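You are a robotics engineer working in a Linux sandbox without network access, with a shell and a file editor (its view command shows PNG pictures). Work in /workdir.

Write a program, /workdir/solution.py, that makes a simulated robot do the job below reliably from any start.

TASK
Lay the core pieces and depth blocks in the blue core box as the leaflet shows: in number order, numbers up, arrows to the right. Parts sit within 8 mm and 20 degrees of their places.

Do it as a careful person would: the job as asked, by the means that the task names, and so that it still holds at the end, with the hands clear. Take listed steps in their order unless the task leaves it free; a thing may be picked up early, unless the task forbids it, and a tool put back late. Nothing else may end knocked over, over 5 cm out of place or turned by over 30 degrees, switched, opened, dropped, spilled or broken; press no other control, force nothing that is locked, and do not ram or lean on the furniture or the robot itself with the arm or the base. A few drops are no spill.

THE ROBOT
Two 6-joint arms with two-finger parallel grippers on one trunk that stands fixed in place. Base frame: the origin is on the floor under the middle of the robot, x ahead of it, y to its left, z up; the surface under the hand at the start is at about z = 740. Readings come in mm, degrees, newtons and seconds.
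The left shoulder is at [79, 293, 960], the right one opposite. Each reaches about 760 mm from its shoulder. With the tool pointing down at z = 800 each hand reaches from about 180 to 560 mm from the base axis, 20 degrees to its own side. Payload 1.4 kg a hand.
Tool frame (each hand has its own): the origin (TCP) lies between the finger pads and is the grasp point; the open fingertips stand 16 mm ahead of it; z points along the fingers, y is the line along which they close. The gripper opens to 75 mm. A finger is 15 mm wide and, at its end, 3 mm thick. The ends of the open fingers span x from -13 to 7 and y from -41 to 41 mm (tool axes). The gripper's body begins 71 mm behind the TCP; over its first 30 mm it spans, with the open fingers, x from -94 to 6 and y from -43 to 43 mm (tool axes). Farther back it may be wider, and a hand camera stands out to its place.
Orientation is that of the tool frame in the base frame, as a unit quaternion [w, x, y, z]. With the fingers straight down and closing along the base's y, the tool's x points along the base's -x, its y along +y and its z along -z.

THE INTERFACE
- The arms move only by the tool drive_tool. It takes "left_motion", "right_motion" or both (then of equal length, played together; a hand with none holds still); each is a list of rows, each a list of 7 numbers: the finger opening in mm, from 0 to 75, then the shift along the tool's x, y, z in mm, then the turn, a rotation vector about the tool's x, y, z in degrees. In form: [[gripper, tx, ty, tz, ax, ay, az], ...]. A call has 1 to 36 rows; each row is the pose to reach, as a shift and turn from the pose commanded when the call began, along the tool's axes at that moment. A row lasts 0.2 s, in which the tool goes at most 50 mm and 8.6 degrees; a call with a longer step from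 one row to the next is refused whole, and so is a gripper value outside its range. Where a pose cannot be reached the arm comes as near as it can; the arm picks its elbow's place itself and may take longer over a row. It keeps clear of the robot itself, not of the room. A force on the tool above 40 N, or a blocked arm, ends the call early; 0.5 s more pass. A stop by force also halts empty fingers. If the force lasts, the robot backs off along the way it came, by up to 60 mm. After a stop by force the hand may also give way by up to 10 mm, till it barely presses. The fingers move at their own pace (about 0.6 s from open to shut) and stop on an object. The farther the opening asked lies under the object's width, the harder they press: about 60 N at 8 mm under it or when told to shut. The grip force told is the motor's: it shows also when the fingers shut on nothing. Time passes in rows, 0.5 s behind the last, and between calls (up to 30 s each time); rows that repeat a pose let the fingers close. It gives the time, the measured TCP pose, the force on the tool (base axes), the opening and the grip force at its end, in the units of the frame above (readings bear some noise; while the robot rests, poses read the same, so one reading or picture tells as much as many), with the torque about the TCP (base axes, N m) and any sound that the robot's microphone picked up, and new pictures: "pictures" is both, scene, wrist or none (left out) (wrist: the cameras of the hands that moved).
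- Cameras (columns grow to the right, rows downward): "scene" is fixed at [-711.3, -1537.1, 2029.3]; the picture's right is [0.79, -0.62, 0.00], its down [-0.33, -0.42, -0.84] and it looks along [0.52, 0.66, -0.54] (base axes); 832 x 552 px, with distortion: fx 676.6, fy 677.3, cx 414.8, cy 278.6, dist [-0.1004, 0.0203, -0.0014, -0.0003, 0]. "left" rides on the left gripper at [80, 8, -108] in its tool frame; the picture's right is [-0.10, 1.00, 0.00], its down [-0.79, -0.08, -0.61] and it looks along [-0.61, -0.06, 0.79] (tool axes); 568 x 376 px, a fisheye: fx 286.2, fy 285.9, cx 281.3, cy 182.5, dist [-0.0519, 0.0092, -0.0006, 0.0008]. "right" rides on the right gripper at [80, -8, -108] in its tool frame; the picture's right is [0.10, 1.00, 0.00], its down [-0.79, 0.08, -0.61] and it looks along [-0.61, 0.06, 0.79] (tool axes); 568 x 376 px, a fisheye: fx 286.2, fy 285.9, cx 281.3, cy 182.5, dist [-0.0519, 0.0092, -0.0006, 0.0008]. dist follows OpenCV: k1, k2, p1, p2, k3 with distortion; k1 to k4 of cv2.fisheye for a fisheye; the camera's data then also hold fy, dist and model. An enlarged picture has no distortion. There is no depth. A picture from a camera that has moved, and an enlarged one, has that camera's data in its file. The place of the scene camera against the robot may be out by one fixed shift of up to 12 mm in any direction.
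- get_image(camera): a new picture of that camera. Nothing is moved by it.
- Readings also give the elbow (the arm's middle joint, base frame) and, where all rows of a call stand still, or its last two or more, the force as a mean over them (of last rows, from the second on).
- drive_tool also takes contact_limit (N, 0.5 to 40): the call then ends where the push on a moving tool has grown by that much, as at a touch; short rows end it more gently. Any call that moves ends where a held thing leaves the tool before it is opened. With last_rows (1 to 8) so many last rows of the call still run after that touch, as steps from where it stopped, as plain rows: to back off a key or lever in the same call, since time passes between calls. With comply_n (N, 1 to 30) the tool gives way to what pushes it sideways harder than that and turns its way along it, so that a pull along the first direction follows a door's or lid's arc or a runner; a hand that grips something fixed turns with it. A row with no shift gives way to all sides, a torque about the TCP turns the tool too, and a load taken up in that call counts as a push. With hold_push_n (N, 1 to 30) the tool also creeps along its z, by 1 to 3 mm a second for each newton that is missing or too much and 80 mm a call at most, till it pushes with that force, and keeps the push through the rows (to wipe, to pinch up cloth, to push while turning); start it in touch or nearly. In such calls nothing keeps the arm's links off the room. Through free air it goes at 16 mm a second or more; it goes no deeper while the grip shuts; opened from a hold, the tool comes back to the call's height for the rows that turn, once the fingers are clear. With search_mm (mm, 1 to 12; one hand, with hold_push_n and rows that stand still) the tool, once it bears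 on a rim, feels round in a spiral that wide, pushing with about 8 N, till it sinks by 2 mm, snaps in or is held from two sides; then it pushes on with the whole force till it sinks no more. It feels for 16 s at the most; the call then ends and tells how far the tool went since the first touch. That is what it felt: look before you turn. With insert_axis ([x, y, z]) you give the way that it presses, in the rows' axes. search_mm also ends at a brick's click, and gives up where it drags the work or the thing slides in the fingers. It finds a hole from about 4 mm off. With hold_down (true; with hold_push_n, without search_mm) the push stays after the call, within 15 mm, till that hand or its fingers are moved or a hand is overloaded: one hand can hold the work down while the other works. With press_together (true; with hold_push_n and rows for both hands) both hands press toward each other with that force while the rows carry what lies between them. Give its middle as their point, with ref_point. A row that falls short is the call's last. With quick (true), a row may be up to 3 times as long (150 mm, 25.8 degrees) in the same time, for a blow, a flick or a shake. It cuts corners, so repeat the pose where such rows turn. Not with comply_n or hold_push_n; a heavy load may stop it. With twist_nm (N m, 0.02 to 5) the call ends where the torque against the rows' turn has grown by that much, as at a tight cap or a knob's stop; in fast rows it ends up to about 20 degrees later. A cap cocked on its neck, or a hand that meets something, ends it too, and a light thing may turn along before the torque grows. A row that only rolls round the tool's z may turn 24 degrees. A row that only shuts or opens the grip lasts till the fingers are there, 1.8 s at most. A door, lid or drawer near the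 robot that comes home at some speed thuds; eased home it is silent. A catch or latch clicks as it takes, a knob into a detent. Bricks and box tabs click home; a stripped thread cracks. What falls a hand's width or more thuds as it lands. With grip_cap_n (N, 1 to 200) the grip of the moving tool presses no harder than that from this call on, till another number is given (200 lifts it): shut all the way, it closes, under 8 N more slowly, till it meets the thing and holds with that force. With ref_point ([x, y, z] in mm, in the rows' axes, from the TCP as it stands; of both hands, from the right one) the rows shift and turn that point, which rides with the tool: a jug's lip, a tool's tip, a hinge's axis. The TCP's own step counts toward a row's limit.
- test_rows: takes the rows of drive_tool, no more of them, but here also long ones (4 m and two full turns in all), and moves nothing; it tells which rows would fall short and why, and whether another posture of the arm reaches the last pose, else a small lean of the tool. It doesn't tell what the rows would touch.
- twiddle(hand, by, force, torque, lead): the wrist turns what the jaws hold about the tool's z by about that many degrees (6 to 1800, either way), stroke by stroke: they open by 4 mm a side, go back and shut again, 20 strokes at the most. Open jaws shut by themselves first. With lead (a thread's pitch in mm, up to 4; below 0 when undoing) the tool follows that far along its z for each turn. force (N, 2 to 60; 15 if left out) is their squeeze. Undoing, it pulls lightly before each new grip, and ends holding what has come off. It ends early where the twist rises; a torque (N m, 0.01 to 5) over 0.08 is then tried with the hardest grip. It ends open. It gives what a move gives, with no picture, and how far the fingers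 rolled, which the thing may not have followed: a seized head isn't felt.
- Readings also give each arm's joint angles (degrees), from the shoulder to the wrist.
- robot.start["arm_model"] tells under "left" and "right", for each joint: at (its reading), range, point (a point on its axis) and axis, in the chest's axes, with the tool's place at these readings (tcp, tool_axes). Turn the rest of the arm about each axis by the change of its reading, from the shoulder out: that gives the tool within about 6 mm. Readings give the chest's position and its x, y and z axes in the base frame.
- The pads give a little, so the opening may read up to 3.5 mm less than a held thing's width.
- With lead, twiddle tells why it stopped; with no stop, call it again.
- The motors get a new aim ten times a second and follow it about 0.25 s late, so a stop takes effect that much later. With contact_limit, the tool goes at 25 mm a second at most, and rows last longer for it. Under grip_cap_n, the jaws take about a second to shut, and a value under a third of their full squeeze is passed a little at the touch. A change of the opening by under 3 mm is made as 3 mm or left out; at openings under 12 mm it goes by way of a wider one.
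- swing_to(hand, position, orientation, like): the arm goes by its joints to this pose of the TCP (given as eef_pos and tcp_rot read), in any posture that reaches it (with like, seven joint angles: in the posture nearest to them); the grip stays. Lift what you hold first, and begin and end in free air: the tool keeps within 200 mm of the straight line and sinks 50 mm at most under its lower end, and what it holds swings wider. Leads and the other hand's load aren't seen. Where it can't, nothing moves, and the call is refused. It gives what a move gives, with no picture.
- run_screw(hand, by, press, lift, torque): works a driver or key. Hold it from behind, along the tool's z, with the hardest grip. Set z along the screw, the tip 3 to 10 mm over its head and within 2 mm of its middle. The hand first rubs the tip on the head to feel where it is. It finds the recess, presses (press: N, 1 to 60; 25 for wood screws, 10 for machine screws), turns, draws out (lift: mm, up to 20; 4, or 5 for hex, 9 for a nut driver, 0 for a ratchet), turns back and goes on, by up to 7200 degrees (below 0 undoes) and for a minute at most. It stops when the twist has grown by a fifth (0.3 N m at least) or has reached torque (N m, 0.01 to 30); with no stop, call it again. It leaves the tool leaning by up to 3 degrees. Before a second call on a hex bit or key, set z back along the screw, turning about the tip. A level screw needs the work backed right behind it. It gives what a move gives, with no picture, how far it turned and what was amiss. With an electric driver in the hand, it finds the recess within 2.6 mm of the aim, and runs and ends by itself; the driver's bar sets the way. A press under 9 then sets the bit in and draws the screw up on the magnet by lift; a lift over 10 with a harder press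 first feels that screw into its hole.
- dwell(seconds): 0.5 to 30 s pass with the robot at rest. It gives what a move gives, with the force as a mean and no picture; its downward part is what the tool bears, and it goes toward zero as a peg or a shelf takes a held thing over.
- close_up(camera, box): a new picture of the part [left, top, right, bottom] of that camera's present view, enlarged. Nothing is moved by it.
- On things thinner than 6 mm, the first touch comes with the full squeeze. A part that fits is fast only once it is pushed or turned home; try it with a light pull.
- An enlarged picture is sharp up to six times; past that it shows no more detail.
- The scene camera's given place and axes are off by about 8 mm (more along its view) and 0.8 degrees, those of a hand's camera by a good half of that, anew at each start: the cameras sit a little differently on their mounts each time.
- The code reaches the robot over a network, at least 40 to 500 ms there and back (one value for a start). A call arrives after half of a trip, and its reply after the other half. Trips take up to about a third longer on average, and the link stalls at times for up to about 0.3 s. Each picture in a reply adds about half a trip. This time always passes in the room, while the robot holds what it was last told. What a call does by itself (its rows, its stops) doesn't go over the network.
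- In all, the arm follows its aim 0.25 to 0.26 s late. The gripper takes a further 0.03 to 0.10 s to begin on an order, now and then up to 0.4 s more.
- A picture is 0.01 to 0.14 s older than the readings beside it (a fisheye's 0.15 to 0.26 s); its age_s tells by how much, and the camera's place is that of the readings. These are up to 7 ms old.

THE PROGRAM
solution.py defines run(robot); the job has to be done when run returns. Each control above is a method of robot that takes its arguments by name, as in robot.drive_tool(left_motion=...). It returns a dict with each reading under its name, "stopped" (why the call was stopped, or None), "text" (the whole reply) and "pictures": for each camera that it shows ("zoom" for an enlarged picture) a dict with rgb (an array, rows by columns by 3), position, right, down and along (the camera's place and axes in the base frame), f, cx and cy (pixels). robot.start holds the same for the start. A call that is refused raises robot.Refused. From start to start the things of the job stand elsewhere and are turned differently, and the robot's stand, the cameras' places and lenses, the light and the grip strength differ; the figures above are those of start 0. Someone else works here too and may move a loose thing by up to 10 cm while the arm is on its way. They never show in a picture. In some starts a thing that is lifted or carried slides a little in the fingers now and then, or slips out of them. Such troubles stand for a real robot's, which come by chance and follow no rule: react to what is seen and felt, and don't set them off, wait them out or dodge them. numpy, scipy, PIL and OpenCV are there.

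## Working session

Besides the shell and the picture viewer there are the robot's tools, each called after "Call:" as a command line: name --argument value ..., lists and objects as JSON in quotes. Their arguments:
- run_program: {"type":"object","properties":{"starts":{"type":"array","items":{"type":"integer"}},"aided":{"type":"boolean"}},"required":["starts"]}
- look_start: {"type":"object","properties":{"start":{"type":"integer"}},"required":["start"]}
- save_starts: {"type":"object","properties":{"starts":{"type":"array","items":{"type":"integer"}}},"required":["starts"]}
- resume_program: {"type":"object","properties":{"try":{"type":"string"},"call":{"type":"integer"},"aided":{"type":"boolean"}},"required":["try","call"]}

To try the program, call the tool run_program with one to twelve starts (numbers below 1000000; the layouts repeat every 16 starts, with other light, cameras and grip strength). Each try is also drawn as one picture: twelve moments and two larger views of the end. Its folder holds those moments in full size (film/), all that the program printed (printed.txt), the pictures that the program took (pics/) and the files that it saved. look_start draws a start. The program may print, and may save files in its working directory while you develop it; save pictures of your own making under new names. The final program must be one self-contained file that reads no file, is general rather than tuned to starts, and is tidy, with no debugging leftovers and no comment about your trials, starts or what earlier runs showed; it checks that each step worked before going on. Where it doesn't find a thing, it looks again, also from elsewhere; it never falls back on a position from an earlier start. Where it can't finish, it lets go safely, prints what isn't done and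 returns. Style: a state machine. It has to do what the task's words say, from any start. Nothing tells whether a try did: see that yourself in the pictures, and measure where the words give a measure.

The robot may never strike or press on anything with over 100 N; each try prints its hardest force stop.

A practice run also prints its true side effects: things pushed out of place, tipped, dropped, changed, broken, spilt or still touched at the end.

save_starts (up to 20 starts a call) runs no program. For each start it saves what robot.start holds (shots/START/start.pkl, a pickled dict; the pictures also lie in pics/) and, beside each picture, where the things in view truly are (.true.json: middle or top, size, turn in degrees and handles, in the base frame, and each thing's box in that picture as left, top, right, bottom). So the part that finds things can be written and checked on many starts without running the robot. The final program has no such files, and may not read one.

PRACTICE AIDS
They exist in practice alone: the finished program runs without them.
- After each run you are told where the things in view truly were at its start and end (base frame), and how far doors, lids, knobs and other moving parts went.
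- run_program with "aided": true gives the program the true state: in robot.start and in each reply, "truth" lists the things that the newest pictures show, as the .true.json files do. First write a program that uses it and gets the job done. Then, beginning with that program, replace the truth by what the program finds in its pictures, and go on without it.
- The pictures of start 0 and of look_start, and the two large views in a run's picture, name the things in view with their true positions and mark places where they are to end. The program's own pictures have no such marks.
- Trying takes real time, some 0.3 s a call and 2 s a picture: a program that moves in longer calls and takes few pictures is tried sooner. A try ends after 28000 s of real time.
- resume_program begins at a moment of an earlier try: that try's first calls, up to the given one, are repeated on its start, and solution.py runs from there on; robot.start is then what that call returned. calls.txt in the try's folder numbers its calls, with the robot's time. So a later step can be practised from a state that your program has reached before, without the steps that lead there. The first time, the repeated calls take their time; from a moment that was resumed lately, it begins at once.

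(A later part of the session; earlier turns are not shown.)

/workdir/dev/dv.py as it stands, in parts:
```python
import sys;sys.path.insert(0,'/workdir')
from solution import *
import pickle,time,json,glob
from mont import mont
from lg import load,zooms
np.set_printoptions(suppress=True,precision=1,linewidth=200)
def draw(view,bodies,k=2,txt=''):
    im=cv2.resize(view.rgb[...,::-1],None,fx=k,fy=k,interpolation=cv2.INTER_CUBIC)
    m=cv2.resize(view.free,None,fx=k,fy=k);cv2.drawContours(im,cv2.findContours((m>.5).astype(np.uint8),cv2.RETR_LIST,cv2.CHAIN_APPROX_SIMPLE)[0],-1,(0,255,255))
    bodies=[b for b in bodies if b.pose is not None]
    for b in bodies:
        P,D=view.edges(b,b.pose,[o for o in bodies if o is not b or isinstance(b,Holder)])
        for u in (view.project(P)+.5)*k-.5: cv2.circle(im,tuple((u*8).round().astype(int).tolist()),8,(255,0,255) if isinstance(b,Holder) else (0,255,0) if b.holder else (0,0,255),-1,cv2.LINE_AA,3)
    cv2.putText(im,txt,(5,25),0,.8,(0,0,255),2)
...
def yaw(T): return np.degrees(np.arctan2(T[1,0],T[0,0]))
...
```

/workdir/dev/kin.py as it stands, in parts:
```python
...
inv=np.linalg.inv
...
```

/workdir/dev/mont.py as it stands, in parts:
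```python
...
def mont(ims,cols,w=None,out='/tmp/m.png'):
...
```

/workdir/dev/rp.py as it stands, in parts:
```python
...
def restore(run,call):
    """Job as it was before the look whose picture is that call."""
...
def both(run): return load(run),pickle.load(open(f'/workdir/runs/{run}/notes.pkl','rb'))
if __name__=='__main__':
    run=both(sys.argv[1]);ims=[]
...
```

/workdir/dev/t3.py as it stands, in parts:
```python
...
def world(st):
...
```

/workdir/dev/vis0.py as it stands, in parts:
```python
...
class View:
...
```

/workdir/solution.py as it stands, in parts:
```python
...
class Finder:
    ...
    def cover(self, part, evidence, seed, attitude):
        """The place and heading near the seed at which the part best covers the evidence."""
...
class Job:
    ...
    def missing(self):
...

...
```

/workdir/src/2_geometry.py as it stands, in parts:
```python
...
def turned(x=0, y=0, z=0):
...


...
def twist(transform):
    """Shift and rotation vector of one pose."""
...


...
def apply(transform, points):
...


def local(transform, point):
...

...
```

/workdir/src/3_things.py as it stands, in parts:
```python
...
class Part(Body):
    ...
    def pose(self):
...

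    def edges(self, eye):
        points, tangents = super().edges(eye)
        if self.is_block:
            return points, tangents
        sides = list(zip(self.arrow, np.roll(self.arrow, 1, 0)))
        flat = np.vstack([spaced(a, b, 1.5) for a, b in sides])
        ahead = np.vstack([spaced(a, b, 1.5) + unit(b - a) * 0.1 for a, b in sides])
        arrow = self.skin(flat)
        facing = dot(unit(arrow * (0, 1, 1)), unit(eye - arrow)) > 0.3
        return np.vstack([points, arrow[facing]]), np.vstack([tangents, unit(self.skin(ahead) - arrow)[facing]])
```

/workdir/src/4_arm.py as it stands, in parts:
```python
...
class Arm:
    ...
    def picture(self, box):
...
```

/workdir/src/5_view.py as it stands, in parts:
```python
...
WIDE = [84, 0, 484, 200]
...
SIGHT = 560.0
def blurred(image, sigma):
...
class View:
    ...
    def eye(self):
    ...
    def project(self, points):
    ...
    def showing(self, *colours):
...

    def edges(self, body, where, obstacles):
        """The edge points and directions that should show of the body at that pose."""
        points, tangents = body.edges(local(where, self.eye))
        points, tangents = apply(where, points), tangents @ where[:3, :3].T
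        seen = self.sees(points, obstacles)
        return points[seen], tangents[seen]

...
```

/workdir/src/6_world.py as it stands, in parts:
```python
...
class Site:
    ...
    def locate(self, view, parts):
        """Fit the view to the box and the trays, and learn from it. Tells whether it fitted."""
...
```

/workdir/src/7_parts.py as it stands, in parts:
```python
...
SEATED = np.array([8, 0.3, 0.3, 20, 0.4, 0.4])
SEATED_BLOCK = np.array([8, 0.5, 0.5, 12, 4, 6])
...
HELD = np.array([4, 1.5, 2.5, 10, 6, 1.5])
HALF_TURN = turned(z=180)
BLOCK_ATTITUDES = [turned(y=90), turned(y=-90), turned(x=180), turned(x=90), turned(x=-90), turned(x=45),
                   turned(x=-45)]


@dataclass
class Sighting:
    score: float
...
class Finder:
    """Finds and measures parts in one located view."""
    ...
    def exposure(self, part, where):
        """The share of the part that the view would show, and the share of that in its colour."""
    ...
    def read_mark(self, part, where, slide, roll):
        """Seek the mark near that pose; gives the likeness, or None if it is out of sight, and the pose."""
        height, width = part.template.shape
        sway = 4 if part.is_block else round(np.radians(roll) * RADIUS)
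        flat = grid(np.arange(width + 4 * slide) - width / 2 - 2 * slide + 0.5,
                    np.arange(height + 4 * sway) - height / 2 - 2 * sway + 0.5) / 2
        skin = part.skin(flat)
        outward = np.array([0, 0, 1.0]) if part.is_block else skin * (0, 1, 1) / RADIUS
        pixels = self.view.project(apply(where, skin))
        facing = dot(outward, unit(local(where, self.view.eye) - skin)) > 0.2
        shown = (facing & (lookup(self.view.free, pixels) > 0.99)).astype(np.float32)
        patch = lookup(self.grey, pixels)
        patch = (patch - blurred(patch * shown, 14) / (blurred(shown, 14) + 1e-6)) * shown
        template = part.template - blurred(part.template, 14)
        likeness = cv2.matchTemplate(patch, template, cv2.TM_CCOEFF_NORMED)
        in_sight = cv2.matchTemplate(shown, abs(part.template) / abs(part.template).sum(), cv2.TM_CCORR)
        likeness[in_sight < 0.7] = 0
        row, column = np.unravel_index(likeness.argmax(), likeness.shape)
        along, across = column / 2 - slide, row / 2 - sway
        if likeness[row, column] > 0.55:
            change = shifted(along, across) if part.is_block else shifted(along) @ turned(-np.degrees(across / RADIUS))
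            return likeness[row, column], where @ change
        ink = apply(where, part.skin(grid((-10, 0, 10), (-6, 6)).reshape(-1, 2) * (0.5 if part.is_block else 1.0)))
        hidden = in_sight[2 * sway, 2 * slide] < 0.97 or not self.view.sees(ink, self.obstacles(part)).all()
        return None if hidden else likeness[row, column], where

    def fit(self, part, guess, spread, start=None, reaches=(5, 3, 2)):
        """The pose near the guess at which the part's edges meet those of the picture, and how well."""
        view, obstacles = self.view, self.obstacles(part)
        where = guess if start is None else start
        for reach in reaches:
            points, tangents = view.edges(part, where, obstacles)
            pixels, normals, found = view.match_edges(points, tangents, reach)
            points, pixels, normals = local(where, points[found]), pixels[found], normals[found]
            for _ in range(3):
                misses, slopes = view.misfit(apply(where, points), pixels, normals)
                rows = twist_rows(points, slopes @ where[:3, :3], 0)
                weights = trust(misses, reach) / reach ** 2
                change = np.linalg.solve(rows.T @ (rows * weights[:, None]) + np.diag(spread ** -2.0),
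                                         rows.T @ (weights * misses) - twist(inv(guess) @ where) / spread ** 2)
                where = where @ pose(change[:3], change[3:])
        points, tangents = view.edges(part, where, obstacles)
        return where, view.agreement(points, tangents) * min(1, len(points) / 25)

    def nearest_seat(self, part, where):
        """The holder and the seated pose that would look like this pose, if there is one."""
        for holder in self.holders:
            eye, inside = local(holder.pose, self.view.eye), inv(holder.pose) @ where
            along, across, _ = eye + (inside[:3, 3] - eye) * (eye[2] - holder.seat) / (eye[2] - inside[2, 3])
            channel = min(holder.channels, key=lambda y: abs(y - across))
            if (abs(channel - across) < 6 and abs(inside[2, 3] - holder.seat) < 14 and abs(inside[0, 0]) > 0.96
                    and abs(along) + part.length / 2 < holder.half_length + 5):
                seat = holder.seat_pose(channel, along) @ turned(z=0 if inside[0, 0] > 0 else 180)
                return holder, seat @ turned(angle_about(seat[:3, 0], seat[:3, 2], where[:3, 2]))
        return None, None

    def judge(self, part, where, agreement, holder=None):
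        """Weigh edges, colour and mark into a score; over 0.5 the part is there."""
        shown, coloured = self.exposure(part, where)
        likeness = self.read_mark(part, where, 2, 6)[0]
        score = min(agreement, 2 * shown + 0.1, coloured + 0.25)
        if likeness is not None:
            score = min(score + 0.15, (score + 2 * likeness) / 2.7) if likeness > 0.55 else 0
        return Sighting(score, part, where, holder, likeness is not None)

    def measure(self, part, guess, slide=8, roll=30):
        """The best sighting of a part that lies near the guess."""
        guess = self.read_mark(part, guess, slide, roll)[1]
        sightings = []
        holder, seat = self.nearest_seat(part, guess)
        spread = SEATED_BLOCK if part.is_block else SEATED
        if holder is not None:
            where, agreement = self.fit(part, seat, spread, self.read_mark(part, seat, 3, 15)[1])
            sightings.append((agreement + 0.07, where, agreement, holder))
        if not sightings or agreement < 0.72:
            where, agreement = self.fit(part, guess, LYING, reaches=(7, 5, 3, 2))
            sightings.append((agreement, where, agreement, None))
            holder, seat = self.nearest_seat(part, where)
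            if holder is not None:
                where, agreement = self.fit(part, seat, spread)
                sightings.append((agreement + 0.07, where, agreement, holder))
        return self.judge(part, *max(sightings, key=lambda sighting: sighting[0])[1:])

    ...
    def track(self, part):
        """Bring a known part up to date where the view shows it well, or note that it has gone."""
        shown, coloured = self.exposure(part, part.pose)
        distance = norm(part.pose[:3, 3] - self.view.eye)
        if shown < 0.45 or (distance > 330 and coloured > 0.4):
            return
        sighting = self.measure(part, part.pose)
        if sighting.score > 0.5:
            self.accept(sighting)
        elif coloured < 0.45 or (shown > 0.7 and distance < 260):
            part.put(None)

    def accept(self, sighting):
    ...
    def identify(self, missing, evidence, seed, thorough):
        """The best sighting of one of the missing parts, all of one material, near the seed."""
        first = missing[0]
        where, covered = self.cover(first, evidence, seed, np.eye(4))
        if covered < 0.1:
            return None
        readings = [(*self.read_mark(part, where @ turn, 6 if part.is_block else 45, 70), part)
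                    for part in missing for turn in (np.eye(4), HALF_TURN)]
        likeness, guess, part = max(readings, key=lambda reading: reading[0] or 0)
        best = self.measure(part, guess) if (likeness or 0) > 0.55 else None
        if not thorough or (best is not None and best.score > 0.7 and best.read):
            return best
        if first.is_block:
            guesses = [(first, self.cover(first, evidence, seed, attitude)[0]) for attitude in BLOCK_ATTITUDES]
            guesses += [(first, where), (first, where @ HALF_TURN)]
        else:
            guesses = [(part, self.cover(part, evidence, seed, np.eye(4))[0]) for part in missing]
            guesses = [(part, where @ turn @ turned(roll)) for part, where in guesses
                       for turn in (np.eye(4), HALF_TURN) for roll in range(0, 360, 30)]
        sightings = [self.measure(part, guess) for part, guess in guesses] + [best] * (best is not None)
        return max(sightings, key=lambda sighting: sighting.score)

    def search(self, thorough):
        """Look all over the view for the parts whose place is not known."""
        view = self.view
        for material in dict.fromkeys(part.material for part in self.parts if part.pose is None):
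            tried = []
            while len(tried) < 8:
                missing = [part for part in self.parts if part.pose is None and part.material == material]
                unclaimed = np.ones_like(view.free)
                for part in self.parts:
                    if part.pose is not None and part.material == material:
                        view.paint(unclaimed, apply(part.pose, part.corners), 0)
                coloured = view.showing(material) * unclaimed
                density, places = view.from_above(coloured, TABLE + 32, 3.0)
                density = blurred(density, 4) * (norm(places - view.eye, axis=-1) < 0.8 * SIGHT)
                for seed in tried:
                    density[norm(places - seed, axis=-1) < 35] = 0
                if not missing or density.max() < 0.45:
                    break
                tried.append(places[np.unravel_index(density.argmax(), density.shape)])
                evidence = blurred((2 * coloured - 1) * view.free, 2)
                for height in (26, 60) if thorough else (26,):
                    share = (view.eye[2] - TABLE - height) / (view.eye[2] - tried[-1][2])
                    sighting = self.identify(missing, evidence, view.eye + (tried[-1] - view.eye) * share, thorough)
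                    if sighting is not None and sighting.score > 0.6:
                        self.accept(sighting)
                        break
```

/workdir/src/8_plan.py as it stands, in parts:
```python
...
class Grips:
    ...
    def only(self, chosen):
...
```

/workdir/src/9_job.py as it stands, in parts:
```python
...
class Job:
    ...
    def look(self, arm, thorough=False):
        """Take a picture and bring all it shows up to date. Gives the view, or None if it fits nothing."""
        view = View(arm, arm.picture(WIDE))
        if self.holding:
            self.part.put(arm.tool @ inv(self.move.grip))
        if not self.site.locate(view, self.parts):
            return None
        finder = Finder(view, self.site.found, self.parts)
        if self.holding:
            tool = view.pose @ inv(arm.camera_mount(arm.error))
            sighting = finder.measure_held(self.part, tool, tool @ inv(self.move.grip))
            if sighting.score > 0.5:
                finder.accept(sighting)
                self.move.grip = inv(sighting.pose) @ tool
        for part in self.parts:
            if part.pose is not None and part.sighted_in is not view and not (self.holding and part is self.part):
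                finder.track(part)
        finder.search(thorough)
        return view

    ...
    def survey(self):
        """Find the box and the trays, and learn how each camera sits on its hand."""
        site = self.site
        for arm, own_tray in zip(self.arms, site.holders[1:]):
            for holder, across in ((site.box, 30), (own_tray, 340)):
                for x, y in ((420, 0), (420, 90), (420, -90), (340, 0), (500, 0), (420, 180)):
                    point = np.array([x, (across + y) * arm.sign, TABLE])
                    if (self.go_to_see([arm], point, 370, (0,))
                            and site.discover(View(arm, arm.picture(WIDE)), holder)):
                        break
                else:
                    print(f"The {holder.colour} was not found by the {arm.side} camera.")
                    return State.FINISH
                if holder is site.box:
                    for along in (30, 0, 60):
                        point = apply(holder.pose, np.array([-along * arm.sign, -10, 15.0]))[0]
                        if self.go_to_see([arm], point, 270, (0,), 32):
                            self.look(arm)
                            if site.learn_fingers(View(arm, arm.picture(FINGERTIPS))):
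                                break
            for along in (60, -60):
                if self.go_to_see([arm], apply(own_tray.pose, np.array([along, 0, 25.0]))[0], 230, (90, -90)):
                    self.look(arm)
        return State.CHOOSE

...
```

View /tmp/m.png

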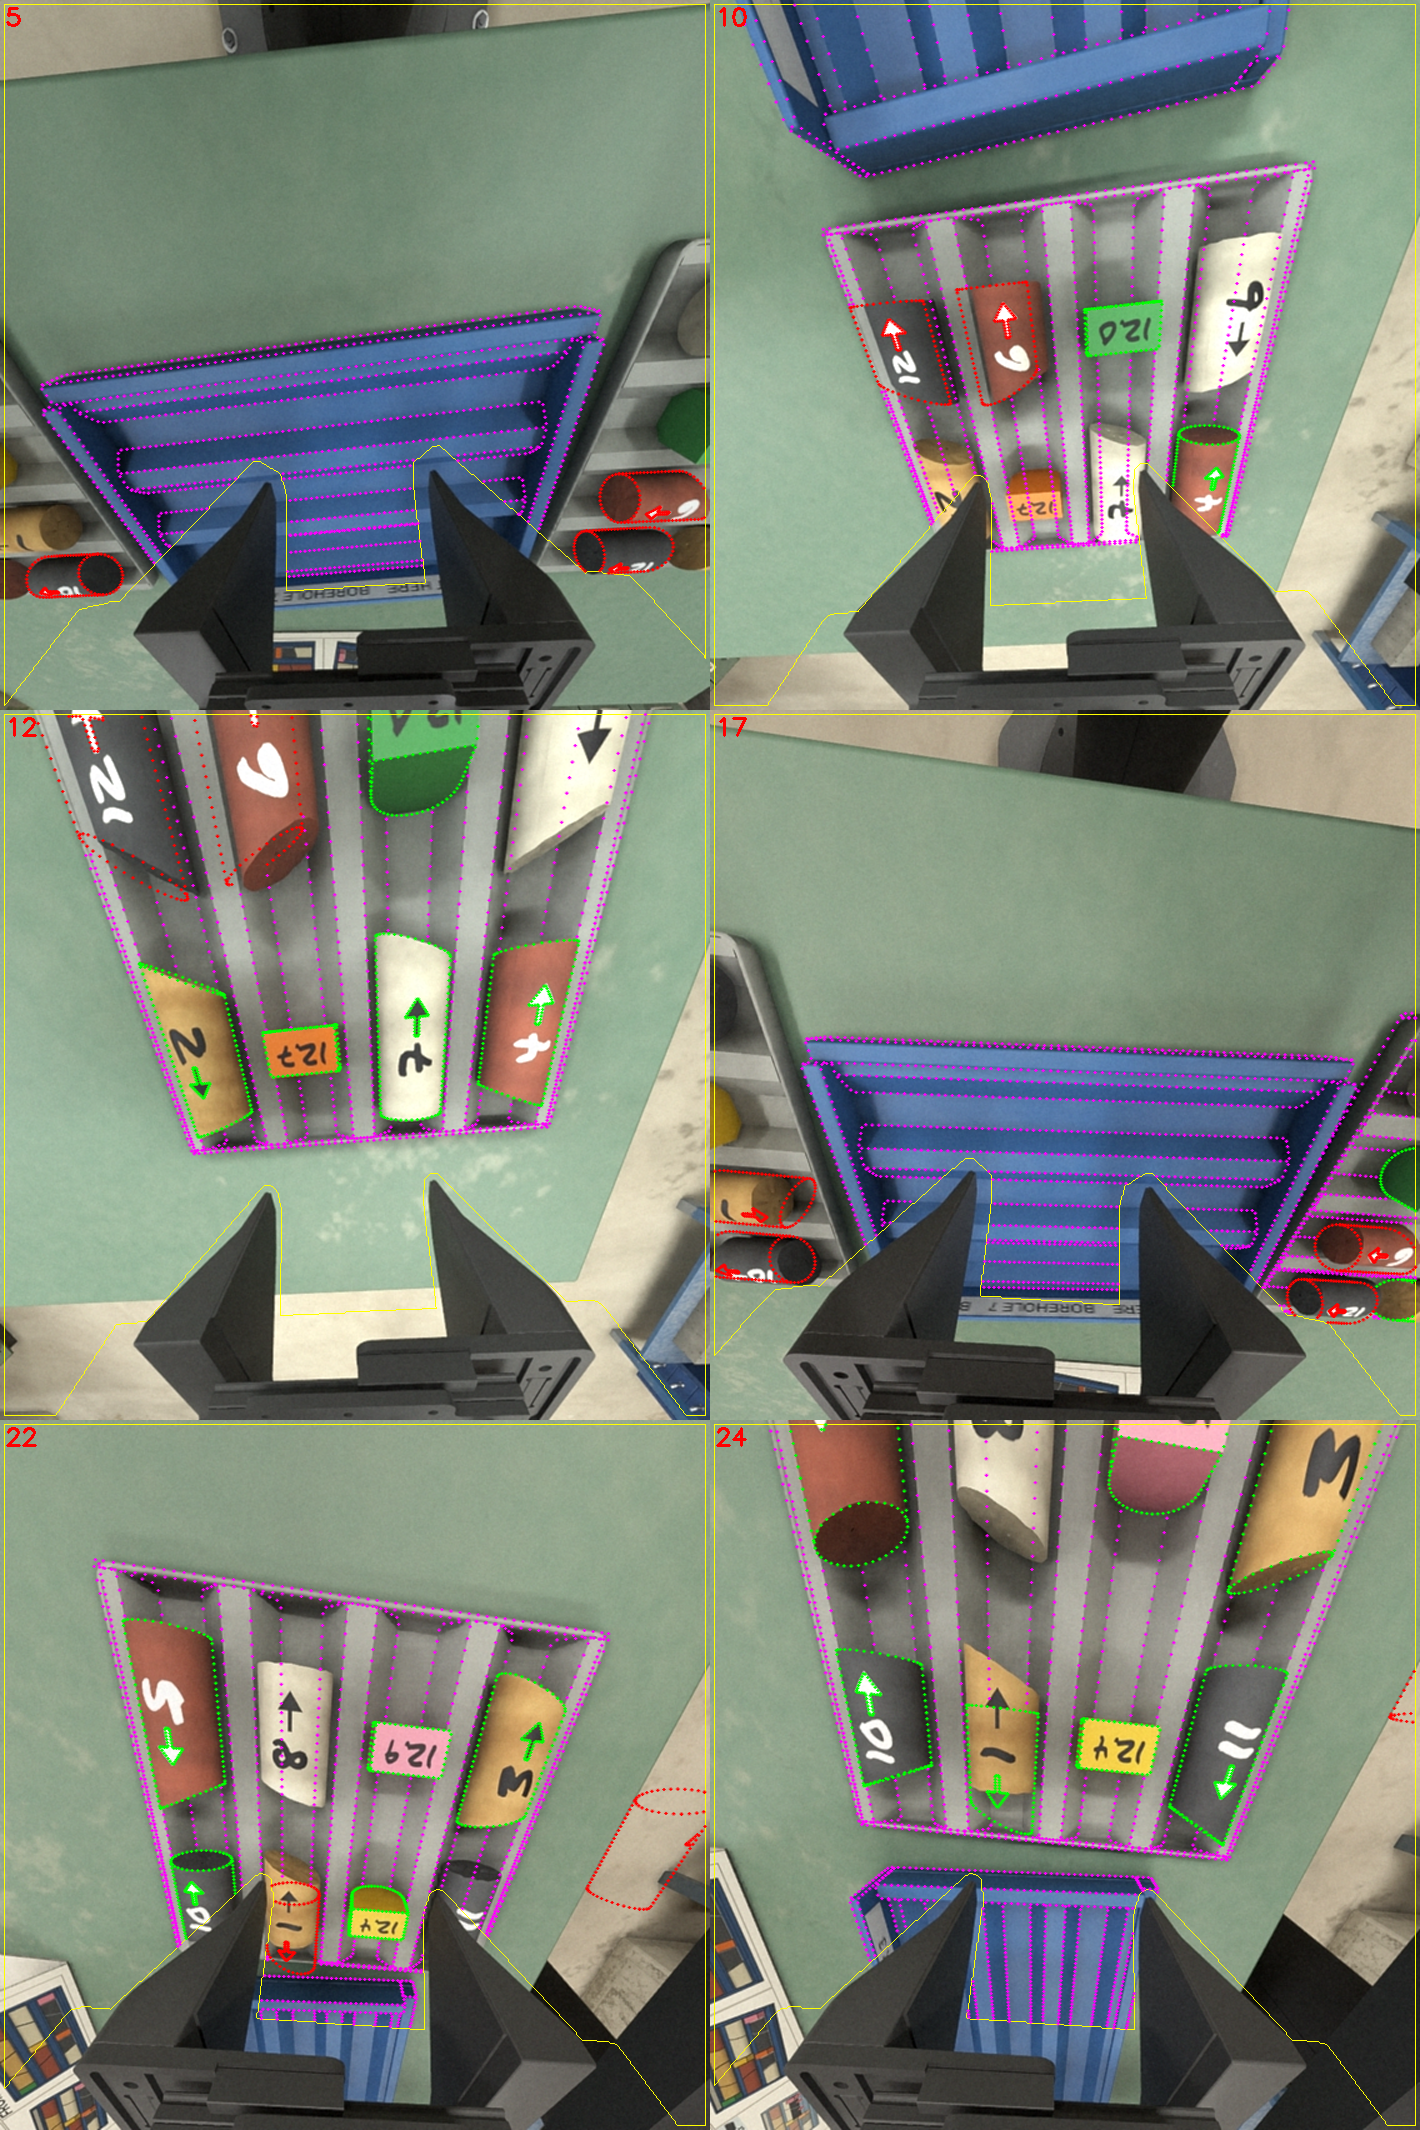

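```bash
cd /workdir/dev; sed -n 60,100p vis0.py; cat > s1.py <<'E'
from rp import *
from t3 import world
def truth_into(job,st):
    tj=world(st)
    for p,q in zip(job.parts,tj.parts):
        h=job.site.holders[tj.site.holders.index(q.holder)]
        p.holder=h if h in job.site.found else None;p.rest=q.rest if p.holder else None
if __name__=='__main__':
  for run,st,calls in (('009_start0',0,(10,12,17,22,24)),('009_start6',6,(10,13,18,23,25))):
    run=both(run)
    for c in calls:
        job,arm,_=restore(run,c);truth_into(job,st);v=View(arm,arm.picture(0));job.site.locate(v,job.parts);F=Finder(v,job.site.found,job.parts)
        for p in job.parts:
            if p.pose is None: continue
            sh,co=F.exposure(p,p.pose)
            if sh<.4: continue
            l,w=F.read_mark(p,p.pose,8,30);w,a=F.fit(p,p.pose,SEATED_BLOCK if p.is_block else SEATED,w)
            alt=[(F.read_mark(q,p.pose@t,6 if p.is_block else 45,70)[0] or 0,q.mark,t is HALF_TURN) for q in job.parts if q.material==p.material for t in (np.eye(4),HALF_TURN) if q is not p or t is HALF_TURN]
            print(c,'%5s d%3.0f shown %.2f col %.2f like %.2f agree %.2f'%(p.mark,norm(p.pose[:3,3]-v.eye),sh,co,l or -1,a),'alt %.2f %s %s'%max(alt),twist(inv(p.pose)@w))
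E
python s1.py
```

```text
        I=inv(s.T);e=apply(I,eye);Q=apply(I,P)
        return np.any([b.hides(e,Q,grow) for b in s.bars],0)
class View:
    def __init__(s,z):
        s.z=z;s.f=z['f'];s.c=np.array([z['cx'],z['cy']]);s.rgb=z['rgb'];s.read=campose(z);s.read[:3,:3]=Rot.from_matrix(s.read[:3,:3]).as_matrix();s.T=s.read.copy()
        s.im=np.log(cv2.GaussianBlur(s.rgb.astype(np.float32),(0,0),.7)+25)
        s.mask=np.ones(s.rgb.shape[:2],np.uint8);s.mask[[0,1,-2,-1]]=0;s.mask[:,[0,1,-2,-1]]=0
    def proj(s,P,T=None):
        Q=apply(inv(s.T if T is None else T),P); return s.f*Q[...,:2]/np.maximum(Q[...,2:],1)+s.c
    def at(s,uv,im=None):
        uv=uv.astype(np.float32); return cv2.remap(s.im if im is None else im,uv[...,0],uv[...,1],cv2.INTER_LINEAR,borderMode=cv2.BORDER_REPLICATE)
    def samples(s,b,others):
        eye=s.T[:3,3];e=apply(inv(b.T),eye)
        idx=np.where(np.concatenate([x.edges(e) for x in b.bars]))[0]
        P=apply(b.T,np.vstack([x.P for x in b.bars])[idx]);D=np.vstack([x.D for x in b.bars])[idx]@b.T[:3,:3].T
        uv=s.proj(P);u=np.clip(uv.round().astype(int),0,np.array(s.mask.shape[::-1])-1)
        ok=s.mask[u[:,1],u[:,0]]>0; idx,P,D=idx[ok],P[ok],D[ok]
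        Pn=P+unit(eye-P)*1.0
        ok=~b.hides(eye,Pn,-.1)
        for o in others:
            if o is not b: ok&=~o.hides(eye,Pn,1.5 if len(o.bars)==1 else 0)
        return idx[ok],P[ok],D[ok]
    def search(s,P,D,R):
        uv=s.proj(P);t=unit(s.proj(P+D*.5)-uv);n=np.c_[t[:,1],-t[:,0]]
        o=np.arange(-R-1,R+1.01,.5)
        pr=sum(s.at(uv[:,None]+o[:,None]*n[:,None]+k*t[:,None]) for k in (-1.5,0,1.5))/3
        g=np.linalg.norm(pr[:,2:]-pr[:,:-2],axis=2);o=o[1:-1]
        pk=(g[:,1:-1]>=g[:,:-2])&(g[:,1:-1]>g[:,2:])
        w=np.where(pk,np.minimum(g[:,1:-1],.12)+.1*g[:,1:-1],0)*np.exp(-.5*(o[1:-1]/R*1.5)**2)
        k=w.argmax(1)+1;i=np.arange(len(P))
        a,b,c=g[i,k-1],g[i,k],g[i,k+1]
        off=o[k]+.25*(a-c)/np.minimum(a-2*b+c,-1e-6)
        return uv+off[:,None]*n,n,np.where(pk.any(1),b,0)
    def align(s,bodies,others,Rs,prior=(20,5)):
        T0=s.T.copy()
        for R in Rs:
            S=[s.samples(b,others) for b in bodies];P=np.vstack([x[1] for x in S]);D=np.vstack([x[2] for x in S])
            m,n,g=s.search(P,D,R);ok=g>.025;P,m,n=P[ok],m[ok],n[ok]
            for it in range(6):
                Q=apply(inv(s.T),P);r=((m-s.proj(P))*n).sum(1)
                a=np.c_[n*s.f/Q[:,2:],-(n*Q[:,:2]).sum(1)*s.f/Q[:,2]**2];Jm=-np.c_[a,np.cross(Q,a)]
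10  12.0 d237 shown 1.00 col 0.84 like 0.92 agree 0.91 alt 0.37 12.0 True [-0.1 -0.   0.  -0.5  0.3  0. ]
10     2 d287 shown 0.48 col 0.93 like -1.00 agree 0.93 alt 0.00 3 True [ 0.1 -0.   0.  -0.3 -0.  -0. ]
10     4 d287 shown 0.82 col 0.83 like 0.91 agree 0.91 alt 0.65 6 False [ 0.3  0.  -0.   1.8  0.  -0. ]
10     6 d238 shown 1.00 col 0.76 like 0.96 agree 0.92 alt 0.63 5 False [ 0.4  0.1  0.   0.6 -0.   0. ]
10     7 d270 shown 0.91 col 0.71 like 0.93 agree 0.96 alt 0.65 8 False [-0.1  0.1  0.   0.   0.  -0. ]
10     9 d256 shown 1.00 col 0.75 like 0.93 agree 0.94 alt 0.68 8 False [-0.4 -0.   0.  -1.1 -0.   0. ]
10  12.7 d270 shown 1.00 col 0.45 like 0.91 agree 0.91 alt 0.35 12.7 True [ 0.1 -0.   0.   0.4 -0.1 -1.2]
10    12 d256 shown 1.00 col 0.87 like 0.93 agree 0.86 alt 0.71 11 False [ 0.4 -0.  -0.  -1.1  0.  -0. ]
12  12.0 d258 shown 0.62 col 0.96 like -1.00 agree 0.81 alt 0.00 12.0 True [-0.6  0.1 -0.  -0.2  1.   0. ]
12     2 d256 shown 1.00 col 0.91 like 0.93 agree 0.88 alt 0.70 3 False [ 0.7 -0.   0.   0.4  0.  -0. ]
12     4 d256 shown 1.00 col 0.88 like 0.93 agree 0.91 alt 0.64 5 False [ 0.3 -0.  -0.  -0.4 -0.   0. ]
12     6 d258 shown 0.70 col 0.80 like 0.76 agree 0.92 alt 0.00 6 True [ 0.5  0.1  0.   0.6 -0.   0. ]
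12     7 d237 shown 1.00 col 0.89 like 0.96 agree 0.94 alt 0.65 8 False [ 0.2 -0.   0.  -0.1  0.   0. ]
12     9 d275 shown 0.50 col 0.84 like -1.00 agree 0.91 alt 0.00 9 True [-0.5 -0.  -0.  -0.9 -0.  -0. ]
12  12.7 d237 shown 1.00 col 0.87 like 0.94 agree 0.91 alt 0.34 12.7 True [0.  0.1 0.  0.  0.2 0.1]
12    12 d275 shown 0.82 col 0.87 like 0.80 agree 0.88 alt 0.55 11 False [-0.1 -0.1 -0.1 -1.2 -0.   0. ]
17     6 d410 shown 0.97 col 0.84 like 0.87 agree 0.89 alt 0.63 5 False [ 1.   0.   0.  -0.9  0.  -0. ]
17    12 d440 shown 1.00 col 0.87 like 0.81 agree 0.80 alt 0.67 10 False [ 0.9  0.   0.  -1.3  0.1 -0. ]
22     1 d261 shown 0.92 col 0.95 like 0.94 agree 0.95 alt 0.61 2 False [-0.8  0.   0.  -0.   0.  -0. ]
22     3 d251 shown 1.00 col 0.92 like 0.94 agree 0.97 alt 0.67 2 False [-0.2 -0.  -0.   0.9  0.   0. ]
22     5 d249 shown 1.00 col 0.85 like 0.91 agree 0.89 alt 0.62 6 False [-0.6  0.1 -0.  -0.3 -0.   0. ]
22  12.4 d262 shown 1.00 col 0.92 like 0.90 agree 0.89 alt 0.44 12.4 True [ 0.1  0.1  0.  -0.3 -0.   0.7]
22     8 d230 shown 1.00 col 0.86 like 0.93 agree 0.96 alt 0.71 9 False [-0.2  0.   0.  -0.  -0.  -0. ]
22    10 d278 shown 0.78 col 0.78 like 0.83 agree 0.91 alt 0.58 12 False [ 0.2 -0.1 -0.  -1.5  0.   0. ]
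22    11 d280 shown 0.40 col 0.89 like -1.00 agree 0.92 alt 0.00 12 True [-0.4  0.  -0.   5.9 -0.1  0. ]
22  12.9 d231 shown 1.00 col 0.99 like 0.90 agree 0.87 alt 0.38 12.9 True [-1.1 -0.   0.1  0.1  0.5  0.3]
24     1 d231 shown 1.00 col 0.94 like 0.96 agree 0.97 alt 0.61 2 False [-0.6  0.1  0.   0.1 -0.  -0. ]
24     3 d274 shown 0.59 col 0.87 like 0.71 agree 0.95 alt 0.00 3 True [ 0.1 -0.   0.   1.1  0.   0. ]
24     5 d273 shown 0.41 col 0.99 like -1.00 agree 0.91 alt 0.00 6 True [-0.5 -0.  -0.   0.3  0.1  0.1]
24  12.4 d231 shown 1.00 col 0.88 like 0.88 agree 0.88 alt 0.43 12.4 True [-0.  -0.1  0.   0.1  0.5  0.4]
24     8 d256 shown 0.45 col 0.89 like -1.00 agree 0.92 alt 0.00 9 True [-0.   0.   0.   0.5 -0.  -0. ]
24    10 d250 shown 1.00 col 0.76 like 0.92 agree 0.87 alt 0.37 10 True [ 0.2 -0.1 -0.  -0.8  0.  -0. ]
24    11 d250 shown 1.00 col 0.84 like 0.95 agree 0.85 alt 0.64 12 False [-0.6  0.   0.  -0.3 -0.  -0. ]
24  12.9 d256 shown 0.51 col 1.00 like -1.00 agree 0.79 alt 0.00 12.9 True [-0.4  0.   0.  -0.1 -0.9 -0.1]
10  12.0 d236 shown 1.00 col 0.84 like 0.92 agree 0.90 alt 0.37 12.0 True [-0.2  0.   0.  -0.1  0.5 -0.1]
10     2 d285 shown 0.41 col 0.96 like -1.00 agree 0.93 alt 0.00 3 True [ 0.1 -0.  -0.  -0.2 -0.  -0. ]
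10     4 d286 shown 0.70 col 0.85 like 0.85 agree 0.92 alt 0.64 6 False [ 0.2 -0.  -0.   1.5  0.  -0. ]
10     6 d235 shown 1.00 col 0.76 like 0.96 agree 0.93 alt 0.62 5 False [ 0.4  0.1  0.   0.5 -0.  -0. ]
10     7 d269 shown 0.93 col 0.91 like 0.95 agree 0.97 alt 0.66 8 False [-0.1  0.1  0.   0.1 -0.  -0. ]
10     9 d255 shown 1.00 col 0.87 like 0.94 agree 0.96 alt 0.69 8 False [-0.4  0.   0.  -0.9 -0.   0. ]
10  12.7 d269 shown 1.00 col 0.90 like 0.93 agree 0.93 alt 0.36 12.7 True [ 0.1  0.   0.   0.4 -0.3 -0.9]
10    12 d254 shown 1.00 col 0.85 like 0.93 agree 0.92 alt 0.71 11 False [ 0.3 -0.  -0.  -1.2  0.  -0. ]
13  12.0 d267 shown 1.00 col 0.90 like 0.87 agree 0.92 alt 0.37 12.0 True [-0.3 -0.1  0.  -0.8  0.4 -0.9]
13     2 d255 shown 1.00 col 0.91 like 0.93 agree 0.81 alt 0.70 3 False [ 0.7 -0.   0.   0.7 -0.  -0.1]
13     4 d253 shown 1.00 col 0.87 like 0.94 agree 0.93 alt 0.63 5 False [ 0.2  0.  -0.  -0.5 -0.  -0. ]
13     6 d268 shown 0.96 col 0.79 like 0.94 agree 0.92 alt 0.61 5 False [ 0.5  0.  -0.   0.3 -0.   0. ]
13     7 d235 shown 1.00 col 0.90 like 0.96 agree 0.96 alt 0.65 8 False [ 0.2  0.1  0.  -0.1  0.   0. ]
13     9 d283 shown 0.43 col 0.83 like -1.00 agree 0.95 alt 0.00 9 True [-0.5 -0.   0.  -0.7 -0.  -0. ]
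13  12.7 d235 shown 1.00 col 0.87 like 0.94 agree 0.90 alt 0.34 12.7 True [ 0.   0.1  0.1 -0.2 -0.3  0. ]
13    12 d285 shown 0.71 col 0.80 like 0.82 agree 0.95 alt 0.61 10 False [ 0.1 -0.  -0.  -1.5  0.  -0. ]
18  12.0 d415 shown 0.69 col 0.94 like -1.00 agree 0.83 alt 0.00 12.0 True [-1.8 -0.   0.   2.9 -1.3 -2.3]
18     2 d556 shown 0.63 col 0.95 like -1.00 agree 0.75 alt 0.00 3 True [ 2.2  0.  -0.  -0.9 -0.  -0. ]
18     6 d437 shown 1.00 col 0.81 like 0.82 agree 0.83 alt 0.63 5 False [-1.9  0.   0.  -0.7  0.  -0. ]
18    12 d468 shown 1.00 col 0.85 like 0.72 agree 0.79 alt 0.67 10 False [-1.6 -0.  -0.  -1.9  0.1 -0. ]
23     1 d274 shown 0.88 col 0.91 like 0.92 agree 0.94 alt 0.61 2 False [-3.4  0.   0.   0.4  0.  -0. ]
23     3 d263 shown 1.00 col 0.92 like 0.93 agree 0.95 alt 0.66 2 False [-2.5  0.1 -0.1  0.4  0.   0. ]
23     5 d261 shown 1.00 col 0.85 like 0.90 agree 0.87 alt 0.62 6 False [ 1.9  0.2 -0.  -1.3 -0.  -0. ]
23  12.4 d275 shown 1.00 col 0.91 like 0.88 agree 0.92 alt 0.44 12.4 True [-2.4  0.   0.  -1.   0.6  1.7]
23     8 d244 shown 1.00 col 0.89 like 0.91 agree 0.94 alt 0.70 9 False [-2.5  0.   0.   0.4  0.   0. ]
23    10 d290 shown 0.70 col 0.81 like -1.00 agree 0.83 alt 0.60 12 False [-2.5 -0.1 -0.  -2.8  0.1 -0. ]
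23  12.9 d244 shown 1.00 col 0.99 like 0.89 agree 0.89 alt 0.36 12.9 True [-2.9 -0.1  0.  -0.2 -0.1 -0. ]
25     1 d241 shown 1.00 col 0.95 like 0.96 agree 0.93 alt 0.60 2 False [-0.7  0.1  0.   0.6 -0.   0. ]
25     3 d284 shown 0.68 col 0.86 like 0.77 agree 0.92 alt 0.00 3 True [-0.2  0.  -0.   1.5 -0.  -0. ]
25     5 d282 shown 0.50 col 0.97 like -1.00 agree 0.81 alt 0.00 6 True [-0.2 -0.  -0.   0.4  0.1  0. ]
25  12.4 d242 shown 1.00 col 0.88 like 0.88 agree 0.84 alt 0.43 12.4 True [-0.1 -0.1  0.   0.   0.4  0.7]
25     8 d266 shown 0.56 col 0.83 like -1.00 agree 0.92 alt 0.00 9 True [-0.2 -0.   0.   0.4 -0.  -0. ]
25    10 d259 shown 1.00 col 0.76 like 0.90 agree 0.81 alt 0.43 10 True [ 0.1 -0.1 -0.  -0.2 -0.  -0.1]
25    11 d261 shown 1.00 col 0.86 like 0.92 agree 0.76 alt 0.63 11 True [-0.5 -0.  -0.   0.6  0.  -0. ]
25  12.9 d267 shown 0.70 col 0.93 like 0.60 agree 0.73 alt 0.00 12.9 True [-1.6  0.1  0.  -0.2  1.1 -0.1]
```

```bash
cd /workdir; python - <<'E'
import re
def sub(f,a,b,n=1):
    s=open(f).read();assert s.count(a)>=1,(f,a);open(f,'w').write(s.replace(a,b) if n==0 else s.replace(a,b,n))
f='src/3_things.py'
sub(f,'''    def edges(self, eye):
        points, tangents = super().edges(eye)
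        if self.is_block:
            return points, tangents
        sides''','''    def edges(self, eye, with_mark=False):
        points, tangents = super().edges(eye)
        if self.is_block or not with_mark:
            return points, tangents
        sides''')
f='src/5_view.py'
sub(f,'''    def edges(self, body, where, obstacles):
        """The edge points and directions that should show of the body at that pose."""
        points, tangents = body.edges(local(where, self.eye))''','''    def over_table(self, holders):
        """The part of the picture that the table and the holders take up."""
        cloth = cv2.erode(self.showing("table"), np.ones((13, 13)))
        pixels = [np.argwhere(cloth)[:, ::-1]]
        for holder in holders:
            corners = apply(holder.pose, np.vstack([holder.corners, holder.corners + (0, 0, 40)]))
            pixels.append(self.project(corners[local(self.pose, corners)[:, 2] > 30]))
        region = np.zeros_like(self.free)
        cv2.fillConvexPoly(region, cv2.convexHull(np.vstack(pixels).round().astype(np.int32)), 1)
        return region

    def edges(self, body, where, obstacles, **options):
        """The edge points and directions that should show of the body at that pose."""
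        points, tangents = body.edges(local(where, self.eye), **options)''')
f='src/7_parts.py'
sub(f,'''        likeness = cv2.matchTemplate(patch, template, cv2.TM_CCOEFF_NORMED)
        in_sight = cv2.matchTemplate(shown, abs(part.template) / abs(part.template).sum(), cv2.TM_CCORR)
        likeness[in_sight < 0.7] = 0
''','''        likeness = correlation(patch, shown, template)
        in_sight = cv2.matchTemplate(shown, abs(part.template) / abs(part.template).sum(), cv2.TM_CCORR)
        likeness[in_sight < 0.8] = 0
''')
sub(f,'''        if likeness[row, column] > 0.55:
            change''','''        if likeness[row, column] > 0.6:
            change''')
sub(f,'''@dataclass
class Sighting:''','''def correlation(patch, shown, template):
    """The normed cross-correlation with the template at each shift, over the shown pixels only."""
    ones = np.ones_like(template)
    count, patch_sum, patch_squares, template_sum, template_squares, products = (
        cv2.matchTemplate(image, kernel, cv2.TM_CCORR)
        for image, kernel in ((shown, ones), (patch, ones), (patch ** 2, ones),
                              (shown, template), (shown, template ** 2), (patch, template)))
    count = count.clip(1)
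    spreads = (patch_squares - patch_sum ** 2 / count) * (template_squares - template_sum ** 2 / count)
    return (products - patch_sum * template_sum / count) / np.sqrt(spreads.clip(1.0))


@dataclass
class Sighting:''')
sub(f,'points, tangents = view.edges(part, where, obstacles)\n            pixels','points, tangents = view.edges(part, where, obstacles, with_mark=True)\n            pixels')
sub(f,'abs(channel - across) < 6 and','abs(channel - across) < 14 and')
sub(f,'''        """Weigh edges, colour and mark into a score; over 0.5 the part is there."""''','''        """Weigh edges, colour and mark into a score; over THERE the part is there."""''')
sub(f,'''        score = min(agreement, 2 * shown + 0.1, coloured + 0.25)
        if likeness is not None:
            score = min(score + 0.15, (score + 2 * likeness) / 2.7) if likeness > 0.55 else 0
''','''        score = min(agreement, 2 * shown + 0.1, coloured + 0.35)
        if likeness is not None:
            score = min(score + 0.12, (score + 2 * likeness) / 2.9) if likeness > LEGIBLE else 0
''')
sub(f,'HALF_TURN = turned(z=180)\n','HALF_TURN = turned(z=180)\nLEGIBLE = 0.76\nTHERE = 0.65\n')
sub(f,'if not sightings or agreement < 0.72:','if not sightings or agreement < 0.78:')
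sub(f,'if sighting.score > 0.5:\n            self.accept(sighting)\n        elif coloured < 0.45 or (shown > 0.7 and distance < 260):','if sighting.score > THERE:\n            self.accept(sighting)\n        elif coloured < 0.3 or (shown > 0.7 and distance < 290):')
sub(f,'(distance > 330 and coloured > 0.4)','(distance > 330 and coloured > 0.3)')
sub(f,'(likeness or 0) > 0.55 else None','(likeness or 0) > 0.68 else None')
sub(f,'''        if not thorough or (best is not None and best.score > 0.7 and best.read):
            return best
''','''        if best is not None and best.read and best.score > THERE:
            return best
        if not thorough:
            return None
''')
sub(f,'''        sightings = [self.measure(part, guess) for part, guess in guesses] + [best] * (best is not None)
        return max(sightings, key=lambda sighting: sighting.score)
''','''        best = max((self.measure(part, guess) for part, guess in guesses), key=lambda sighting: sighting.score)
        sure = best.read or (best.score > 0.72 and self.exposure(best.part, best.pose)[0] > 0.7)
        return best if sure and best.score > THERE else None
''')
sub(f,'''                    if sighting is not None and sighting.score > 0.6:''','''                    if sighting is not None:''')
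sub(f,'''        view = self.view
        for material in dict''','''        view = self.view
        over_table = view.over_table(self.holders)
        for material in dict''')
sub(f,'''                unclaimed = np.ones_like(view.free)''','''                unclaimed = over_table.copy()''')
sub(f,'''                density = blurred(density, 4) * (norm(places - view.eye, axis=-1) < 0.8 * SIGHT)''','''                density = blurred(density, 4) - 0.8 * blurred(density, 14)
                density[norm(places - view.eye, axis=-1) > 0.7 * SIGHT] = 0''')
sub(f,'density.max() < 0.45','density.max() < 0.35')
f='src/9_job.py'
sub(f,'''                            self.look(arm)
                            if site.learn''','''                            site.locate(View(arm, arm.picture(WIDE)), self.parts)
                            if site.learn''')
sub(f,'if sighting.score > 0.5:','if sighting.score > THERE:')
E
./build.sh dev/hook.py; cd dev; python s1.py | awk '{print}' | sort -k8,8n | cut -c1-75 | awk '$8>0' | head -12;  python s1.py | grep -o "alt [0-9.]*" | sort | tail -3; python s1.py | grep -o "agree [0-9.]*" | sort | head -5; python rp.py 009_start0 10 12 22 24;python rp.py 009_start6 10 13 23 25
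```

```text
10     2 d285 shown 0.41 col 0.96 like -1.00 agree 0.93 alt 0.00 3 True [ 0
10     2 d287 shown 0.48 col 0.93 like -1.00 agree 0.93 alt 0.00 3 True [ 0
10     4 d286 shown 0.70 col 0.85 like 0.93 agree 0.95 alt 0.68 6 False [ 0
10     4 d287 shown 0.82 col 0.83 like 0.92 agree 0.95 alt 0.65 5 False [ 0
10     6 d235 shown 1.00 col 0.76 like 0.96 agree 0.96 alt 0.62 5 False [ 0
10     6 d238 shown 1.00 col 0.76 like 0.96 agree 0.96 alt 0.63 5 False [ 0
10     7 d269 shown 0.93 col 0.91 like 0.95 agree 0.96 alt 0.66 8 False [-0
10     7 d270 shown 0.91 col 0.71 like 0.93 agree 0.95 alt 0.65 8 False [-0
10     9 d255 shown 1.00 col 0.87 like 0.94 agree 0.96 alt 0.69 8 False [-0
10     9 d256 shown 1.00 col 0.75 like 0.93 agree 0.95 alt 0.68 8 False [-0
10    12 d254 shown 1.00 col 0.85 like 0.93 agree 0.94 alt 0.71 11 False [ 
10    12 d256 shown 1.00 col 0.87 like 0.93 agree 0.88 alt 0.71 11 False [ 
alt 0.71
alt 0.71
alt 0.71
agree 0.67
agree 0.67
agree 0.75
agree 0.76
agree 0.78
10 [0.78, 0.73] 0.8s 12.0:[397.5 214.5 765. ] y-90 r-1 p-0; 4:[329.7 330.7 765. ] y-90 r2 p-0; 6:?; 7:[397.8 330.7 765. ] y-90 r-0 p-0; 9:[329.5 214.6 765. ] y90 r-1 p0; 12:[533.4 214.1 765. ] y-90 r-1 p-0
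12 [0.78] 0.6s 12.0:[396.9 215.5 765. ] y-90 r-0 p-1; 2:[532.7 331.1 765. ] y90 r0 p-0; 4:[328.7 330.9 765. ] y-90 r-0 p0; 6:[464.8 212.8 765. ] y-90 r17 p0; 7:[396.7 330.9 765. ] y-90 r-0 p-0; 12.7:[464.8 330.9 765. ] y-90 r-0 p-0; 12:[532.7 214.4 765. ] y-90 r23 p-0
22 [0.9, 0.73] 0.8s 1:[ 468.8 -337.3  765. ] y-90 r0 p-0; 3:[ 333.2 -453.9  765. ] y-90 r1 p-0; 5:[ 537.1 -453.2  765. ] y90 r-0 p0; 12.4:[ 400.8 -337.8  765. ] y-89 r-0 p0; 8:[ 469.2 -453.4  765. ] y-90 r-0 p0; 10:[ 536.6 -336.9  765. ] y-90 r-2 p-0; 12.9:[ 401.2 -453.5  765. ] y-89 r0 p-0
24 [0.94, 0.83] 0.5s 1:[ 468.7 -337.4  765. ] y-90 r0 p0; 3:[ 333.  -454.1  765. ] y-90 r1 p-0; 12.4:[ 400.5 -337.5  765. ] y-89 r0 p-0; 10:[ 536.5 -336.8  765. ] y-90 r-1 p-0; 11:[ 332.6 -338.1  765. ] y90 r-1 p0; 12.9:[ 401.2 -453.1  765. ] y-90 r-0 p-1
10 [0.77, 0.73] 0.9s 12.0:[453.3 316.5 765. ] y-90 r-0 p-1; 4:[384.5 432.  765. ] y-90 r2 p-0; 6:[521.3 316.9 765. ] y-90 r1 p0; 7:[452.6 432.6 765. ] y-90 r0 p0; 9:[385.2 315.9 765. ] y90 r-1 p-0; 12:[589.2 317.3 765. ] y-90 r-1 p-0
13 [0.81] 0.7s 12.0:[453.2 316.6 765. ] y-90 r-1 p-0; 2:[588.6 433.4 765. ] y90 r-5 p0; 4:[384.6 432.  765. ] y-90 r-0 p0; 6:[521.4 316.8 765. ] y-90 r0 p0; 7:[452.7 432.3 765. ] y-90 r-0 p-0; 12:[589.3 314.5 765. ] y-90 r21 p-0
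23 [0.69] 0.7s 1:[ 515.7 -240.3  765. ] y-90 r1 p-0; 3:[ 379.6 -355.9  764.9] y-90 r-1 p-0; 5:[ 583.2 -356.2  764.9] y90 r-2 p0; 12.4:[ 447.8 -240.4  765. ] y-89 r-0 p-1; 8:[ 515.4 -356.2  765. ] y-90 r1 p0; 10:[ 583.7 -239.9  764.9] y-90 r-2 p-0; 12.9:[ 447.3 -356.5  765. ] y-90 r-0 p0
25 [0.91, 0.77] 0.5s 1:[ 515.6 -242.2  765. ] y-90 r1 p0; 3:[ 379.2 -357.8  765. ] y-90 r2 p0; 5:[ 583.2 -358.   765. ] y90 r0 p-0; 12.4:[ 447.4 -241.9  765. ] y-89 r0 p-0; 10:[ 583.4 -242.   765. ] y-90 r-2 p0; 11:[ 379.5 -242.   765. ] y90 r0 p0; 12.9:[ 448.1 -356.1  768.2] y-90 r1 p-1 LOOSE
```

```bash
cd /workdir/dev; cat > s2.py <<'E'
from rp import *
import solution
oi=Finder.identify
def ident(s,missing,ev,seed,th):
    w,c=s.cover(missing[0],ev,seed,np.eye(4));r=oi(s,missing,ev,seed,th)
    print(missing[0].material,seed,'cover %.2f'%c,w[:3,3],'%.0f'%yaw(w),[round(float(s.read_mark(p,w@t,6 if p.is_block else 45,70)[0] or -1),2) for p in missing for t in (np.eye(4),HALF_TURN)],r and (r.part.mark,round(r.score,2)));return r
Finder.identify=ident
run=both(sys.argv[1]);job,arm,(a,k)=restore(run,int(sys.argv[2]));v=job.look(arm,*a,**k)
pal=np.array([(90,140,90),(200,100,30),(150,150,150),(90,180,220),(60,60,180),(240,240,240),(40,40,40),(0,200,0),(0,255,255),(0,140,255),(200,150,255)],np.uint8)
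mont([draw(v,job.site.found+job.parts,1.25),pal[v.labels]],2)
E
python s2.py 009_start6 13
```

```text
sandstone [587.7 452.2 766. ] cover 0.77 [590.7 430.2 766. ] 88 [0.61, 0.44, 0.92, 0.62, 0.7, 0.43] ('2', np.float64(0.95))
mudstone [523.  338.2 766. ] cover 0.18 [523.  312.2 766. ] 88 [0.45, 0.59, 0.54, 0.92] ('6', np.float64(0.98))
limestone [738.6 270.5 766. ] cover -0.08 [747.6 254.5 766. ] -98 [-1.0, -1.0] None
limestone [732.4 233.5 766. ] cover -0.10 [747.4 250.5 766. ] 82 [-1.0, -1.0] None
orange [523.  430.6 766. ] cover 0.28 [519.  431.6 766. ] 120 [0.11, 0.29] None
```

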